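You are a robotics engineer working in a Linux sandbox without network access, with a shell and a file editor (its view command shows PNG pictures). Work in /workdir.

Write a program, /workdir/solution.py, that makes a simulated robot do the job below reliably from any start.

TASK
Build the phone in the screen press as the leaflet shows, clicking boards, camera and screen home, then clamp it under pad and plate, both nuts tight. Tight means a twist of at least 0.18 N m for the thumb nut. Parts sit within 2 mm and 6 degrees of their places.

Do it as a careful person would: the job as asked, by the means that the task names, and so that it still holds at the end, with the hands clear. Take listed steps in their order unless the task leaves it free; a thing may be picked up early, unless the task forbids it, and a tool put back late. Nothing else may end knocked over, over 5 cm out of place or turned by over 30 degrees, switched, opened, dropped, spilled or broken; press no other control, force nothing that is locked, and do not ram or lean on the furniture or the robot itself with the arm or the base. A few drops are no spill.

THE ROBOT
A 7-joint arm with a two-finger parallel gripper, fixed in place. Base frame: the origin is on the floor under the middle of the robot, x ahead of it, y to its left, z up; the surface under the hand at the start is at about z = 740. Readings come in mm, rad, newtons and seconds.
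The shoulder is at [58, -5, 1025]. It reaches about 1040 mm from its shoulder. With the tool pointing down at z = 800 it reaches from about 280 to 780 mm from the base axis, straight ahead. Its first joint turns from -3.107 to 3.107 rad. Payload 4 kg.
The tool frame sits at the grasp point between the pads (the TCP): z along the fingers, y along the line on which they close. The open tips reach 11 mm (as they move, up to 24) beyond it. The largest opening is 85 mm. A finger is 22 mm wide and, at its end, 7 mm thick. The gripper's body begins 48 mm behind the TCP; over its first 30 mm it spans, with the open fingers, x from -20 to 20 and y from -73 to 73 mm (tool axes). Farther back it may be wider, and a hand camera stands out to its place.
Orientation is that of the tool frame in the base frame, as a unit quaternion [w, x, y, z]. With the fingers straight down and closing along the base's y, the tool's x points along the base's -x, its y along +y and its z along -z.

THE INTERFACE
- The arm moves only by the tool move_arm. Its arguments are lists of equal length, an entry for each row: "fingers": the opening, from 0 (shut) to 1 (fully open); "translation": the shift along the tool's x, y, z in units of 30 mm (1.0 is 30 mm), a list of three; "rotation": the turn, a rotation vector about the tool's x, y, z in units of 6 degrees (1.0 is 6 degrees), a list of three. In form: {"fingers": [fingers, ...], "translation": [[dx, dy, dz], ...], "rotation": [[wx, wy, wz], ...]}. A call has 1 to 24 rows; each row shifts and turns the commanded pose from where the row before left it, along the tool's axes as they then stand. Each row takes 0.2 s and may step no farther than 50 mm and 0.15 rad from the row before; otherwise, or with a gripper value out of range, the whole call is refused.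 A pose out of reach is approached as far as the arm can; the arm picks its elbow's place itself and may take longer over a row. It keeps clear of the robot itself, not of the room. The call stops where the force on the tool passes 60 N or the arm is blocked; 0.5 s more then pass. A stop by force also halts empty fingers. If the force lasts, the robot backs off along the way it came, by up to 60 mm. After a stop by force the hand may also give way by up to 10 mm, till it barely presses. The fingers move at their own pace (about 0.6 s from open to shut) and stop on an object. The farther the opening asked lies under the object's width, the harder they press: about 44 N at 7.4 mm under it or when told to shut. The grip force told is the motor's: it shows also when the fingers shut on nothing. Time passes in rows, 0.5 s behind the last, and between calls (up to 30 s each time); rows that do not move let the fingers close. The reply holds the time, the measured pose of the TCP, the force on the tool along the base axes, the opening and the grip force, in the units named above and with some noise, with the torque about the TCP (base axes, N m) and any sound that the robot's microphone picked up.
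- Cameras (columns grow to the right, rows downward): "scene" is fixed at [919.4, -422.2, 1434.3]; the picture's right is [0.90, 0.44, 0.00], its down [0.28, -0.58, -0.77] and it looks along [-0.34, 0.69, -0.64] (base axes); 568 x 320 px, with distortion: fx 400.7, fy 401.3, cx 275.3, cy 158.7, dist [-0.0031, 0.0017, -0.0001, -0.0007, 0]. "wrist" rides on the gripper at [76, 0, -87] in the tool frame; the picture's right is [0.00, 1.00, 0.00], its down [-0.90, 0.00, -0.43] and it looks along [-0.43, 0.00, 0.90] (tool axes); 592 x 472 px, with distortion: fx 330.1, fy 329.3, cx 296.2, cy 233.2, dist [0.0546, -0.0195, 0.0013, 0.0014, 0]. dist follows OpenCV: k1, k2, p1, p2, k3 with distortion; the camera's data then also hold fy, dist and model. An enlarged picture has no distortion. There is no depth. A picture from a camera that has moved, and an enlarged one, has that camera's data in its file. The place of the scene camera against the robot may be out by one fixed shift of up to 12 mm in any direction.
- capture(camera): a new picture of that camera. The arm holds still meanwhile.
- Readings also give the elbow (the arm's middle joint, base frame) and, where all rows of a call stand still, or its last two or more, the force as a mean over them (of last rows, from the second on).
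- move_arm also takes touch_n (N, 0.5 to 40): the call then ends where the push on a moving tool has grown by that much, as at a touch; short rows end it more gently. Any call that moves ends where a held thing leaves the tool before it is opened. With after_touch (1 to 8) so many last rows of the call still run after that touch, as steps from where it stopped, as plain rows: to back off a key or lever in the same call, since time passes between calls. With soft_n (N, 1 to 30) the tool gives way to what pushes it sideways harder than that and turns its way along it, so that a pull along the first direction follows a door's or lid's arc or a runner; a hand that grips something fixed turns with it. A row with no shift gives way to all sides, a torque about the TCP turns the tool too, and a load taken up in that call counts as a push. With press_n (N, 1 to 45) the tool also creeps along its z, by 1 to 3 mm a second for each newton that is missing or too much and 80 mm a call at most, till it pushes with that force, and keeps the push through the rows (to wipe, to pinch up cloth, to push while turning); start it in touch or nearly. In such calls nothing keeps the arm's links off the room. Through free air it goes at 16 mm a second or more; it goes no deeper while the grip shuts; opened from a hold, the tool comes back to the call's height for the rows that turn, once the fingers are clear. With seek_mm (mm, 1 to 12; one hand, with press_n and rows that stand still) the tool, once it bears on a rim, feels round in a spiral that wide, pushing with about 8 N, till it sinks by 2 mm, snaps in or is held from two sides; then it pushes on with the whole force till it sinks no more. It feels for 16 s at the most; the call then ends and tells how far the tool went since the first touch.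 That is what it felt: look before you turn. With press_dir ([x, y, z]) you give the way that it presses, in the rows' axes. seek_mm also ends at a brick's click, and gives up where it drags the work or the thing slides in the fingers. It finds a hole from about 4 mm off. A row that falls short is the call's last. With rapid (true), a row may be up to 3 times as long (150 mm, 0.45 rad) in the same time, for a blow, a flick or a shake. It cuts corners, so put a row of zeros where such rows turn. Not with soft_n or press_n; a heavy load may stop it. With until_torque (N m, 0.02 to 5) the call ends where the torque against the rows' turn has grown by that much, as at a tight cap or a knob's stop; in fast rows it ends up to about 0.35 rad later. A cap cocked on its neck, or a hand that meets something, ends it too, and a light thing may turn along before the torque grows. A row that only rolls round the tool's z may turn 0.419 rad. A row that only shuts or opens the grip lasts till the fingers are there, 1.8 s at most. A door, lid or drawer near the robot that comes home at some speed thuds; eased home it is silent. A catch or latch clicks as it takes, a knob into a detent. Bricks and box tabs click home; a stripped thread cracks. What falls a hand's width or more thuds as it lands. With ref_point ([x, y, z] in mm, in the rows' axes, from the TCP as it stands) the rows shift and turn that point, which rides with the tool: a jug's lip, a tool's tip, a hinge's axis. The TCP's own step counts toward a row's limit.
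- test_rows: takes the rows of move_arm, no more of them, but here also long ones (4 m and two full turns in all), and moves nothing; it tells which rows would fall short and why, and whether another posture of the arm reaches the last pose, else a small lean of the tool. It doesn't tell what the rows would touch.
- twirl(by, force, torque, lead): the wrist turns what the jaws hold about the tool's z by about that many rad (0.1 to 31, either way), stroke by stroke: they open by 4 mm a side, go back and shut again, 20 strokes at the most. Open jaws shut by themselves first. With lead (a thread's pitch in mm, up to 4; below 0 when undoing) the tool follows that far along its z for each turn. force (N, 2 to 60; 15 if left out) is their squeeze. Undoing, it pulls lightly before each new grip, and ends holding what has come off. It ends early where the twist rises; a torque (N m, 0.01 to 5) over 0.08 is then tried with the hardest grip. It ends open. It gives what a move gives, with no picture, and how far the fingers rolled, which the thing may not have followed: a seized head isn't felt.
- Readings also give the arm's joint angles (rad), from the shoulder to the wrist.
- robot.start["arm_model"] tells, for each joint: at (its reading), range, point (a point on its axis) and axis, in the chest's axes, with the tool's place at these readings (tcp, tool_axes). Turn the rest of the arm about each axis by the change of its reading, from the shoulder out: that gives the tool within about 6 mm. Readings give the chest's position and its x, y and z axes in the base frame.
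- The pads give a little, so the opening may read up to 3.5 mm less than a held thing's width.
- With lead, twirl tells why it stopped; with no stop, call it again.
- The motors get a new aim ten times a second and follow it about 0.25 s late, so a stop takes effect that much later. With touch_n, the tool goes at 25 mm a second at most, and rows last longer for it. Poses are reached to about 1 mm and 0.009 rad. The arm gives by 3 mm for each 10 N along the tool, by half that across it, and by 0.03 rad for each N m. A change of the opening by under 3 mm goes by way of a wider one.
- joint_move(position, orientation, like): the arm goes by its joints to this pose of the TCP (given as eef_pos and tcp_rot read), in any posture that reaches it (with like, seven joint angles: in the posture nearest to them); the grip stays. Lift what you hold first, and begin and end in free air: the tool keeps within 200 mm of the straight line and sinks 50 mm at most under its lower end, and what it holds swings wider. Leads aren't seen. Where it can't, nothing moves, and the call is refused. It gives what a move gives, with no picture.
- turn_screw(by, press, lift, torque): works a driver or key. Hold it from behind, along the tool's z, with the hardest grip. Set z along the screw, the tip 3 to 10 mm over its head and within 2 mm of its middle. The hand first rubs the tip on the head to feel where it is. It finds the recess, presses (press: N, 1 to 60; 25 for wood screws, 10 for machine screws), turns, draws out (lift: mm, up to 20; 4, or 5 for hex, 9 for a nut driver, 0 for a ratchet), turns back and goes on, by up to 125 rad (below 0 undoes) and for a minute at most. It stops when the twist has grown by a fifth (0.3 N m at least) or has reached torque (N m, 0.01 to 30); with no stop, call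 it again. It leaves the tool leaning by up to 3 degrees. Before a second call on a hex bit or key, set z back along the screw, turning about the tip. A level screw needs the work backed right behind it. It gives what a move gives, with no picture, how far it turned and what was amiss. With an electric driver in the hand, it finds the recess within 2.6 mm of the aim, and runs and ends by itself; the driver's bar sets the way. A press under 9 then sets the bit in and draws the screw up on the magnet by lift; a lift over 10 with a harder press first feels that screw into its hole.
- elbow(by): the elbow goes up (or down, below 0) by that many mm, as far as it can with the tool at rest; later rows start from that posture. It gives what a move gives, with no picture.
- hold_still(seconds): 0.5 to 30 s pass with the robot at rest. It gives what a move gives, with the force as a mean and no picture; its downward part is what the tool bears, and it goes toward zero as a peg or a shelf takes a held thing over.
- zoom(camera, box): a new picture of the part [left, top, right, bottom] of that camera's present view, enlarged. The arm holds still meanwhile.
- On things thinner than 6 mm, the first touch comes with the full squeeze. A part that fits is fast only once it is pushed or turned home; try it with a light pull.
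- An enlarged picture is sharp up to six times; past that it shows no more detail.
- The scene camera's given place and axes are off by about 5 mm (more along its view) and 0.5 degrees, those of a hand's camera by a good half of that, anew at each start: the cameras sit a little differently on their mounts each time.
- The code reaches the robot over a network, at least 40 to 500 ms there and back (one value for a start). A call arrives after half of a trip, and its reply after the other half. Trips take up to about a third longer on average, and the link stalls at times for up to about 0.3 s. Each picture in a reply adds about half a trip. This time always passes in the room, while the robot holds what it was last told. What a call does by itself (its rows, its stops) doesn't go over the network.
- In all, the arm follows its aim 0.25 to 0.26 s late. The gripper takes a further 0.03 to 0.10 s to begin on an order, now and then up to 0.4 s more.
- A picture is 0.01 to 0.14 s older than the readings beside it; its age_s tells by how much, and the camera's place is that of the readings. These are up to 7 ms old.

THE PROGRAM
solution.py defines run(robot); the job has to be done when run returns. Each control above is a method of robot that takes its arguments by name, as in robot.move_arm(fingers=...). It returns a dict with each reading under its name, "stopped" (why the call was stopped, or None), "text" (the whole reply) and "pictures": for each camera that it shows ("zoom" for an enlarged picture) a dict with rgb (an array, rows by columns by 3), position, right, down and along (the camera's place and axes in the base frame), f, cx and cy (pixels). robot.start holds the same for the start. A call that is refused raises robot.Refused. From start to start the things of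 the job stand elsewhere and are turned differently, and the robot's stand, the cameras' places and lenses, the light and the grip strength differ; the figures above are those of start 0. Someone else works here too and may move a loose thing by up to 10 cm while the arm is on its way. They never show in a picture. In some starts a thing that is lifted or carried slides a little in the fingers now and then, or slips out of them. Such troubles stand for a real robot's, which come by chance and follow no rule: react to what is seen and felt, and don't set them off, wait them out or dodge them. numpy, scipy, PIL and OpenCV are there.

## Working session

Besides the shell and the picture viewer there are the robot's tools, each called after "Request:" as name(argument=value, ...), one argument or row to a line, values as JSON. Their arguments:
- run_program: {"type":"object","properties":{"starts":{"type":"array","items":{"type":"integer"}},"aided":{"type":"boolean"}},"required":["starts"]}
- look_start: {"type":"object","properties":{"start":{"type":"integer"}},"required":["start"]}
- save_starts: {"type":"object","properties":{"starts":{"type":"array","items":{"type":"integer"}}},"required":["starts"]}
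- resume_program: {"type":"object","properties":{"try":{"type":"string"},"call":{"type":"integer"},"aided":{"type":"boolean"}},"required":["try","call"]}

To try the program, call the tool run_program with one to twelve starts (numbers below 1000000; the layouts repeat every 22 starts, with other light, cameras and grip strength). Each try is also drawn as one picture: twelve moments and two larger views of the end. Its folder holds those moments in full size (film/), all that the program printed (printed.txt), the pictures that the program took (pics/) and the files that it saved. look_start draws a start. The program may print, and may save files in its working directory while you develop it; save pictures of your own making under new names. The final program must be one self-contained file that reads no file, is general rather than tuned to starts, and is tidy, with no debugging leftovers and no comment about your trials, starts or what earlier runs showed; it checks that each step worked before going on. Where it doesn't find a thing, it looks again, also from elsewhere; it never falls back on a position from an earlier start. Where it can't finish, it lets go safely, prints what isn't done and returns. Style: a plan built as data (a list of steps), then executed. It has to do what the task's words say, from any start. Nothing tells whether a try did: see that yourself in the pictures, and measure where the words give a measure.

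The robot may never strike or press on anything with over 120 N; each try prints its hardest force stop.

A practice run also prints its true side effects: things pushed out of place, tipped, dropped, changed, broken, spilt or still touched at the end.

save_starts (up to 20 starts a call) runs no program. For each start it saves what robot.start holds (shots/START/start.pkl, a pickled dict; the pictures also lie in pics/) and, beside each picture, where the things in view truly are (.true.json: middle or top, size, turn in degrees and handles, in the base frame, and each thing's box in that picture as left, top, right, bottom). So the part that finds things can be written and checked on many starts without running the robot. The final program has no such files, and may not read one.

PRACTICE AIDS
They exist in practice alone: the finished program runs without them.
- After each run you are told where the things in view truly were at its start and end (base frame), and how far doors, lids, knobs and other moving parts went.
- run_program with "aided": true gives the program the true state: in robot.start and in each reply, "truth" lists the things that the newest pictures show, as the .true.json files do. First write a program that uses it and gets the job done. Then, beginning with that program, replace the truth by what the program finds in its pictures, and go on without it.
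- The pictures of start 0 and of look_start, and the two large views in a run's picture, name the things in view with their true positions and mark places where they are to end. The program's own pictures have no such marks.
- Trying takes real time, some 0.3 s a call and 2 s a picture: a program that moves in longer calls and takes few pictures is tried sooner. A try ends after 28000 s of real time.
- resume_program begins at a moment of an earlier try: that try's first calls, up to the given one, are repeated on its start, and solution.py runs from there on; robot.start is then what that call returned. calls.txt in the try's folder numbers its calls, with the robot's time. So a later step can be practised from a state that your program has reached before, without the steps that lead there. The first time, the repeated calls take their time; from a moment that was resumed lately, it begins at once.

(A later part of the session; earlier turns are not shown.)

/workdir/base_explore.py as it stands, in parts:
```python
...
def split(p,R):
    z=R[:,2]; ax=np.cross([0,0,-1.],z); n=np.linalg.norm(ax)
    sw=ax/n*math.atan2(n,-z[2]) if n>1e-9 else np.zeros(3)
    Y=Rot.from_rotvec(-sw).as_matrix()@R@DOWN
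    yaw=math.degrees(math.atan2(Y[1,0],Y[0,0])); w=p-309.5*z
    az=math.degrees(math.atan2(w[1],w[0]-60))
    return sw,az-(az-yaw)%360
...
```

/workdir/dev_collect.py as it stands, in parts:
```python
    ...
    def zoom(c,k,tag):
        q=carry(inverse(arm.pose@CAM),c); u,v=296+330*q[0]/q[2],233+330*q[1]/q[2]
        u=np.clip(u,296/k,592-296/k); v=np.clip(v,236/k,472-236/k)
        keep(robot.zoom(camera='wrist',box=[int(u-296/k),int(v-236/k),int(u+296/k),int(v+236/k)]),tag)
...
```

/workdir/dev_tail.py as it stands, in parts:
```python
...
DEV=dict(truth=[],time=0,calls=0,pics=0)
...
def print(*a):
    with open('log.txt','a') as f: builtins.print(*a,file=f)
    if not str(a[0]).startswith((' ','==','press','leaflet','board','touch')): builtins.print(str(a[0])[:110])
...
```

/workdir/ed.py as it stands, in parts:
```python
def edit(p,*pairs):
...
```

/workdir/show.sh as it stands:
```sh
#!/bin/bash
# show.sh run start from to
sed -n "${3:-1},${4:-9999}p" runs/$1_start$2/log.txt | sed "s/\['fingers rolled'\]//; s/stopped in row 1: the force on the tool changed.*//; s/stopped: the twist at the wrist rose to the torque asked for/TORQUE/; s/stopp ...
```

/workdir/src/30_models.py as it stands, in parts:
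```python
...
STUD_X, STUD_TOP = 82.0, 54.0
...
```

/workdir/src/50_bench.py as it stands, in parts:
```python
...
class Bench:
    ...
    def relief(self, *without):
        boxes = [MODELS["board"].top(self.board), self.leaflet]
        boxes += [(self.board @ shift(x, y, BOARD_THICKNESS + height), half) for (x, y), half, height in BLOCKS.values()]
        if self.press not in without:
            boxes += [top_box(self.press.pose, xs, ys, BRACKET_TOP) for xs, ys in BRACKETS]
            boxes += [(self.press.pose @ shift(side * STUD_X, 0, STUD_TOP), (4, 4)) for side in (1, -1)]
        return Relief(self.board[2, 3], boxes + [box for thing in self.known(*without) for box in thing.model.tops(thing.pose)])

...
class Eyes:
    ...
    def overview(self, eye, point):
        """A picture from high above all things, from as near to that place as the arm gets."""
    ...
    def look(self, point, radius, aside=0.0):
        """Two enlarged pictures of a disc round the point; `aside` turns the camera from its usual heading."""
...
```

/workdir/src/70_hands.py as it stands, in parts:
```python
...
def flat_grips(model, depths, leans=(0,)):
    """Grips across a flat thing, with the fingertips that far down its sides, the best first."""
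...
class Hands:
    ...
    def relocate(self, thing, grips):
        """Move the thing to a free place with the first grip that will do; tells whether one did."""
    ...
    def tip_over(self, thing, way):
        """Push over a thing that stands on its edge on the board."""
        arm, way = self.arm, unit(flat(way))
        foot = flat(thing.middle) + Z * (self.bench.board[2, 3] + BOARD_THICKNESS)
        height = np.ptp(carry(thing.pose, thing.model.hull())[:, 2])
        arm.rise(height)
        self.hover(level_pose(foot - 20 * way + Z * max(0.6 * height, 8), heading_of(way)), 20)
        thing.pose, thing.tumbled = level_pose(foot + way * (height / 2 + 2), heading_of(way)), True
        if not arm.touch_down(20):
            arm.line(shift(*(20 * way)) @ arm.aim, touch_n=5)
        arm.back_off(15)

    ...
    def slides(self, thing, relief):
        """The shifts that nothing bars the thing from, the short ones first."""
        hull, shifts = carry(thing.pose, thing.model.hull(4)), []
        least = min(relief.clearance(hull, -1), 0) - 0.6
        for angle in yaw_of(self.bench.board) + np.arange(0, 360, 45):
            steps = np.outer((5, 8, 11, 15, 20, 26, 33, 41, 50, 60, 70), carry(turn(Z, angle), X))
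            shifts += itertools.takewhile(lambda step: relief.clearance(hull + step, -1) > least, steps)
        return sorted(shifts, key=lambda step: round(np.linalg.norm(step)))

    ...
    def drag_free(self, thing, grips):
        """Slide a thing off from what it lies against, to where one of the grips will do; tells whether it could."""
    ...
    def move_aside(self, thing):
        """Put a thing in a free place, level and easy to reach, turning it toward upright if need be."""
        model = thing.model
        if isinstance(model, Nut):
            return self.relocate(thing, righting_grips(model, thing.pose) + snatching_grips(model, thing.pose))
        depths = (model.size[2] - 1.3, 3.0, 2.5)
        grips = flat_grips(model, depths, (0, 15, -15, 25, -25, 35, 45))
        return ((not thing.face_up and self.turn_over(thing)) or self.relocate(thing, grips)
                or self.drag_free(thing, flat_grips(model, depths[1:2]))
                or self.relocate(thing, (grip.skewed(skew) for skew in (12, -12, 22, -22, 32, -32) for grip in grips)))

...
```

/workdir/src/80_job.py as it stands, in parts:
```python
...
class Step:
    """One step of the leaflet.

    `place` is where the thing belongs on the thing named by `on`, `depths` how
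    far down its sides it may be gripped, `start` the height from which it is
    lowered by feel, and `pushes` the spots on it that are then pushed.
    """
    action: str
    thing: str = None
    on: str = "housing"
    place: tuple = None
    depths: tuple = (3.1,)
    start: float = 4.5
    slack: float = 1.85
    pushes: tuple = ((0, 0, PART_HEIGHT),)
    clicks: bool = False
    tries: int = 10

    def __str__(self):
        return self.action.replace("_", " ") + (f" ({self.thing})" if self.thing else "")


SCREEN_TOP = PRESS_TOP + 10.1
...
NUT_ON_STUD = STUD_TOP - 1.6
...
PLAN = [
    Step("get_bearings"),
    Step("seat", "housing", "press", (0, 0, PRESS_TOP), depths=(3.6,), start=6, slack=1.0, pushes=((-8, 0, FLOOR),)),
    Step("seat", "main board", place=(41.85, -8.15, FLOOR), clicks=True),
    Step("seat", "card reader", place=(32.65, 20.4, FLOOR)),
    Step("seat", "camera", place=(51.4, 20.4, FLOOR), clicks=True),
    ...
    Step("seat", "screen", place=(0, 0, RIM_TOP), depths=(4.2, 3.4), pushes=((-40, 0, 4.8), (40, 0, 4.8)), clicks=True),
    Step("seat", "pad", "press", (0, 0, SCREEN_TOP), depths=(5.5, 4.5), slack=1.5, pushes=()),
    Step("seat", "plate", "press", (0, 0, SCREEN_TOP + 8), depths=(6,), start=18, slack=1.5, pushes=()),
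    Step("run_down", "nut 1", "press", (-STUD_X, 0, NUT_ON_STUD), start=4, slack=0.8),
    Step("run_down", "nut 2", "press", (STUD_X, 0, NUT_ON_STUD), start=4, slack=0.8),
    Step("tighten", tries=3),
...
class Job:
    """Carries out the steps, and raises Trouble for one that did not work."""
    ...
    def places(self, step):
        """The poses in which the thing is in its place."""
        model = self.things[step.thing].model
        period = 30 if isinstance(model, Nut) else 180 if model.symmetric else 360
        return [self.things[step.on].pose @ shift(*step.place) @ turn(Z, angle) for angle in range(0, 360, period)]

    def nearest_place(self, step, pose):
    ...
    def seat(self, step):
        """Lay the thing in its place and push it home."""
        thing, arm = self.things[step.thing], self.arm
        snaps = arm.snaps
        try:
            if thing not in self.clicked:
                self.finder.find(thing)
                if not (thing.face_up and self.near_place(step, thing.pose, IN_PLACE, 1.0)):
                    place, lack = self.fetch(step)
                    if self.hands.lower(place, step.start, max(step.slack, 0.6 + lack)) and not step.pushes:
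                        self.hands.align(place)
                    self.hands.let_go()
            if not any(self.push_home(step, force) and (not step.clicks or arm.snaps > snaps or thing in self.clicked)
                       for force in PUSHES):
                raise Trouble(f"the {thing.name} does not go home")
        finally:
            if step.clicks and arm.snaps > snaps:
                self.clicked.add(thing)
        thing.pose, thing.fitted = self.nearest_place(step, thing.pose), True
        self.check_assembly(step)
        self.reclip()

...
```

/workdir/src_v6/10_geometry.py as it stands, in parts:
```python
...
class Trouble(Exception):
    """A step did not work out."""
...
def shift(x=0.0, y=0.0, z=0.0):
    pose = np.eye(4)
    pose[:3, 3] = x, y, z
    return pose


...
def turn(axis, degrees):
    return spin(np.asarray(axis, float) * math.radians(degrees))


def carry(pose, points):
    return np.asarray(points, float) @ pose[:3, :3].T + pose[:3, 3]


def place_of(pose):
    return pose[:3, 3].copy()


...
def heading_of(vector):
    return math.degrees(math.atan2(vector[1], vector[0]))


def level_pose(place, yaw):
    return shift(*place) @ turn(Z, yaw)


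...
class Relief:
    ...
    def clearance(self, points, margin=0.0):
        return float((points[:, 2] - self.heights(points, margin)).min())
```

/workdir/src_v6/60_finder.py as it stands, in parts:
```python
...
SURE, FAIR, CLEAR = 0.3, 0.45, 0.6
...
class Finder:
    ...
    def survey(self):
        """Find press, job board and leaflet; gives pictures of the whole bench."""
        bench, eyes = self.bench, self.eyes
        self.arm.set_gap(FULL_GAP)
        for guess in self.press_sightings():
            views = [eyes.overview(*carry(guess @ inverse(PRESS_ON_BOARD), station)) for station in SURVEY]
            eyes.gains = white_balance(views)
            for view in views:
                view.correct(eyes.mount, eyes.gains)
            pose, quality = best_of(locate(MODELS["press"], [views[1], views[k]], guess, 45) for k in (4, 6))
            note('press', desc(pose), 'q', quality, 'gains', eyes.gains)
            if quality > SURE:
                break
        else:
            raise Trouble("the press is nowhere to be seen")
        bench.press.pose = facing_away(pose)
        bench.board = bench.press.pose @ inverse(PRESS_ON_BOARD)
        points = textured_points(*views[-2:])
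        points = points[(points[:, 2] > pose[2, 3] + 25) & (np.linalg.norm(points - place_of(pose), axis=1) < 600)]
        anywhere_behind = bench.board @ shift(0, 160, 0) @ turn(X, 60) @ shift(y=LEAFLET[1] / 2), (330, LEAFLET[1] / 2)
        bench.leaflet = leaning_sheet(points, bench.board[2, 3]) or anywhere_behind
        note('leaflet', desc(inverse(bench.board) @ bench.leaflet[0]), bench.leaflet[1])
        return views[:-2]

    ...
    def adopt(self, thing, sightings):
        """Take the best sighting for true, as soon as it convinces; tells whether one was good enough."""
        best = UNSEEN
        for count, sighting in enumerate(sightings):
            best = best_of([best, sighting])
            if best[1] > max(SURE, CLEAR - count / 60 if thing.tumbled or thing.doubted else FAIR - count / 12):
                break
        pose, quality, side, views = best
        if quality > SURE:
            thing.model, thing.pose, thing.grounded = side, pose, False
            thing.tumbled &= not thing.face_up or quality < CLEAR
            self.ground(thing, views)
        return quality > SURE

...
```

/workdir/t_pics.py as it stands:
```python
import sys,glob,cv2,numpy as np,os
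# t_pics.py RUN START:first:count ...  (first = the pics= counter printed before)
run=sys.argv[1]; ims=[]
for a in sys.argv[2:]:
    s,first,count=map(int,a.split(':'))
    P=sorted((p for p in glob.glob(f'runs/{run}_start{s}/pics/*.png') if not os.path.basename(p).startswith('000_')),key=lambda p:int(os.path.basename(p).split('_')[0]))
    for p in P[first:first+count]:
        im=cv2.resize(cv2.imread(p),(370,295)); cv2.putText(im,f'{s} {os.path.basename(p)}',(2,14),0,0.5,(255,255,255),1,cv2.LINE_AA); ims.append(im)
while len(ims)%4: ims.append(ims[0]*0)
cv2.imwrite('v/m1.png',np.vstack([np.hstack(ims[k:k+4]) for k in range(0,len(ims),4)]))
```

Request:
run_program(
  starts=[0,1],
  aided=true,
)

```text
start 0: the program ran to its end; ended at 425 s after 248 calls; force stops 0; side effects: none; picture: runs/027_start0/film.png
truly, at the start (base frame, mm): phone housing middle [537.0, 453.0, 749.0], turned -45.0 degrees; card reader middle [721.0, 7.0, 756.0], turned -45.0 degrees; loudspeaker middle [707.0, 99.0, 756.0], turned -45.0 degrees; vibration motor middle [742.0, 64.0, 756.0], turned -45.0 degrees; phone battery middle [438.0, 437.0, 758.0], turned 47.0 degrees; foam pad middle [902.0, 181.0, 749.0], turned 26.0 degrees; pressure plate middle [555.0, 180.0, 757.0], turned -45.0 degrees; main board middle [494.0, 354.0, 758.0], turned 127.0 degrees; charging board middle [651.0, 78.0, 756.0], turned -45.0 degrees; selfie camera middle [686.0, 42.0, 756.0], turned -45.0 degrees; new screen middle [475.0, 390.0, 753.0], turned -45.0 degrees; thumb nut middle [693.0, -53.0, 752.0], turned 141.0 degrees; thumb nut middle [672.0, 373.0, 754.0], turned -174.0 degrees; blue job board middle [619.0, 244.0, 746.0], turned -45.0 degrees; screen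 press middle [647.0, 272.0, 773.0], turned -45.0 degrees
truly, at the end (base frame, mm): phone housing middle [647.0, 272.0, 769.0], turned -45.0 degrees; card reader middle [721.0, 7.0, 756.0], turned -45.0 degrees; loudspeaker middle [707.0, 99.0, 756.0], turned -45.0 degrees; vibration motor middle [743.0, 64.0, 756.0], turned -45.0 degrees; phone battery middle [438.0, 437.0, 758.0], turned 47.0 degrees; foam pad middle [903.0, 181.0, 749.0], turned 26.0 degrees; pressure plate middle [555.0, 180.0, 757.0], turned -45.0 degrees; main board middle [494.0, 354.0, 758.0], turned 127.0 degrees; charging board middle [651.0, 78.0, 756.0], turned -45.0 degrees; selfie camera middle [698.0, 250.0, 771.0], turned 135.0 degrees; new screen middle [475.0, 390.0, 753.0], turned -45.0 degrees; thumb nut middle [693.0, -53.0, 752.0], turned 141.0 degrees; thumb nut middle [673.0, 373.0, 754.0], turned -174.0 degrees; blue job board middle [619.0, 244.0, 746.0], turned -45.0 degrees; screen press middle [647.0, 272.0, 773.0], turned -45.0 degrees; screen leaflet middle [801.0, 499.0, 873.0], turned -42.0 degrees
seat (camera): the camera does not go home
seat (camera): the camera does not go home
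Not done: seat (camera)
t=425 calls=248 pics=58

start 1: the program ran to its end; ended at 327 s after 263 calls; force stops 0; side effects: none; picture: runs/027_start1/film.png
truly, at the start (base frame, mm): phone housing middle [248.0, 372.0, 749.0], turned -119.0 degrees; card reader middle [651.0, 7.0, 756.0], turned -45.0 degrees; loudspeaker middle [636.0, 99.0, 756.0], turned -45.0 degrees; vibration motor middle [672.0, 64.0, 756.0], turned -45.0 degrees; phone battery middle [386.0, 383.0, 758.0], turned 82.0 degrees; foam pad middle [841.0, 84.0, 749.0], turned -72.0 degrees; pressure plate middle [484.0, 180.0, 757.0], turned -45.0 degrees; main board middle [366.0, 505.0, 748.0], turned 7.0 degrees; charging board middle [580.0, 78.0, 756.0], turned -45.0 degrees; selfie camera middle [615.0, 42.0, 756.0], turned -45.0 degrees; new screen middle [404.0, 390.0, 753.0], turned -45.0 degrees; thumb nut middle [523.0, 14.0, 748.0], turned 129.0 degrees; thumb nut middle [466.0, 76.0, 748.0], turned 127.0 degrees; blue job board middle [548.0, 244.0, 746.0], turned -45.0 degrees; screen press middle [576.0, 272.0, 773.0], turned -45.0 degrees
truly, at the end (base frame, mm): phone housing middle [577.0, 273.0, 769.0], turned -45.0 degrees; card reader middle [651.0, 7.0, 756.0], turned -45.0 degrees; loudspeaker middle [636.0, 99.0, 756.0], turned -45.0 degrees; vibration motor middle [672.0, 64.0, 756.0], turned -45.0 degrees; phone battery middle [386.0, 383.0, 758.0], turned 82.0 degrees; foam pad middle [841.0, 84.0, 749.0], turned -72.0 degrees; pressure plate middle [484.0, 180.0, 757.0], turned -45.0 degrees; main board middle [366.0, 506.0, 748.0], turned 7.0 degrees; charging board middle [580.0, 78.0, 756.0], turned -45.0 degrees; selfie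 camera middle [628.0, 251.0, 771.0], turned 135.0 degrees; new screen middle [405.0, 390.0, 753.0], turned -45.0 degrees; thumb nut middle [523.0, 14.0, 748.0], turned 129.0 degrees; thumb nut middle [466.0, 76.0, 748.0], turned 127.0 degrees; blue job board middle [548.0, 244.0, 746.0], turned -45.0 degrees; screen press middle [576.0, 272.0, 773.0], turned -45.0 degrees; screen leaflet middle [795.0, 438.0, 873.0], turned -59.0 degrees
seat (camera): the camera does not go home
seat (camera): the camera does not go home
Not done: seat (camera)
t=327 calls=263 pics=58
```

```bash
cd /workdir; ls v | head -60 | tr '\n' ' '; ls runs | head -12 | tr '\n' ' '; ls runs/001*/pics runs/002*/pics 2>/dev/null | grep png | tr '\n' ' ' | cut -c1-900
```

```text
002_start1 003_start0 004_start0 005_start0 006_start0 007_start0 008_start5 009_start4 010_start1 010_start2 010_start4 010_start5 000_scene.png 000_wrist.png 
```

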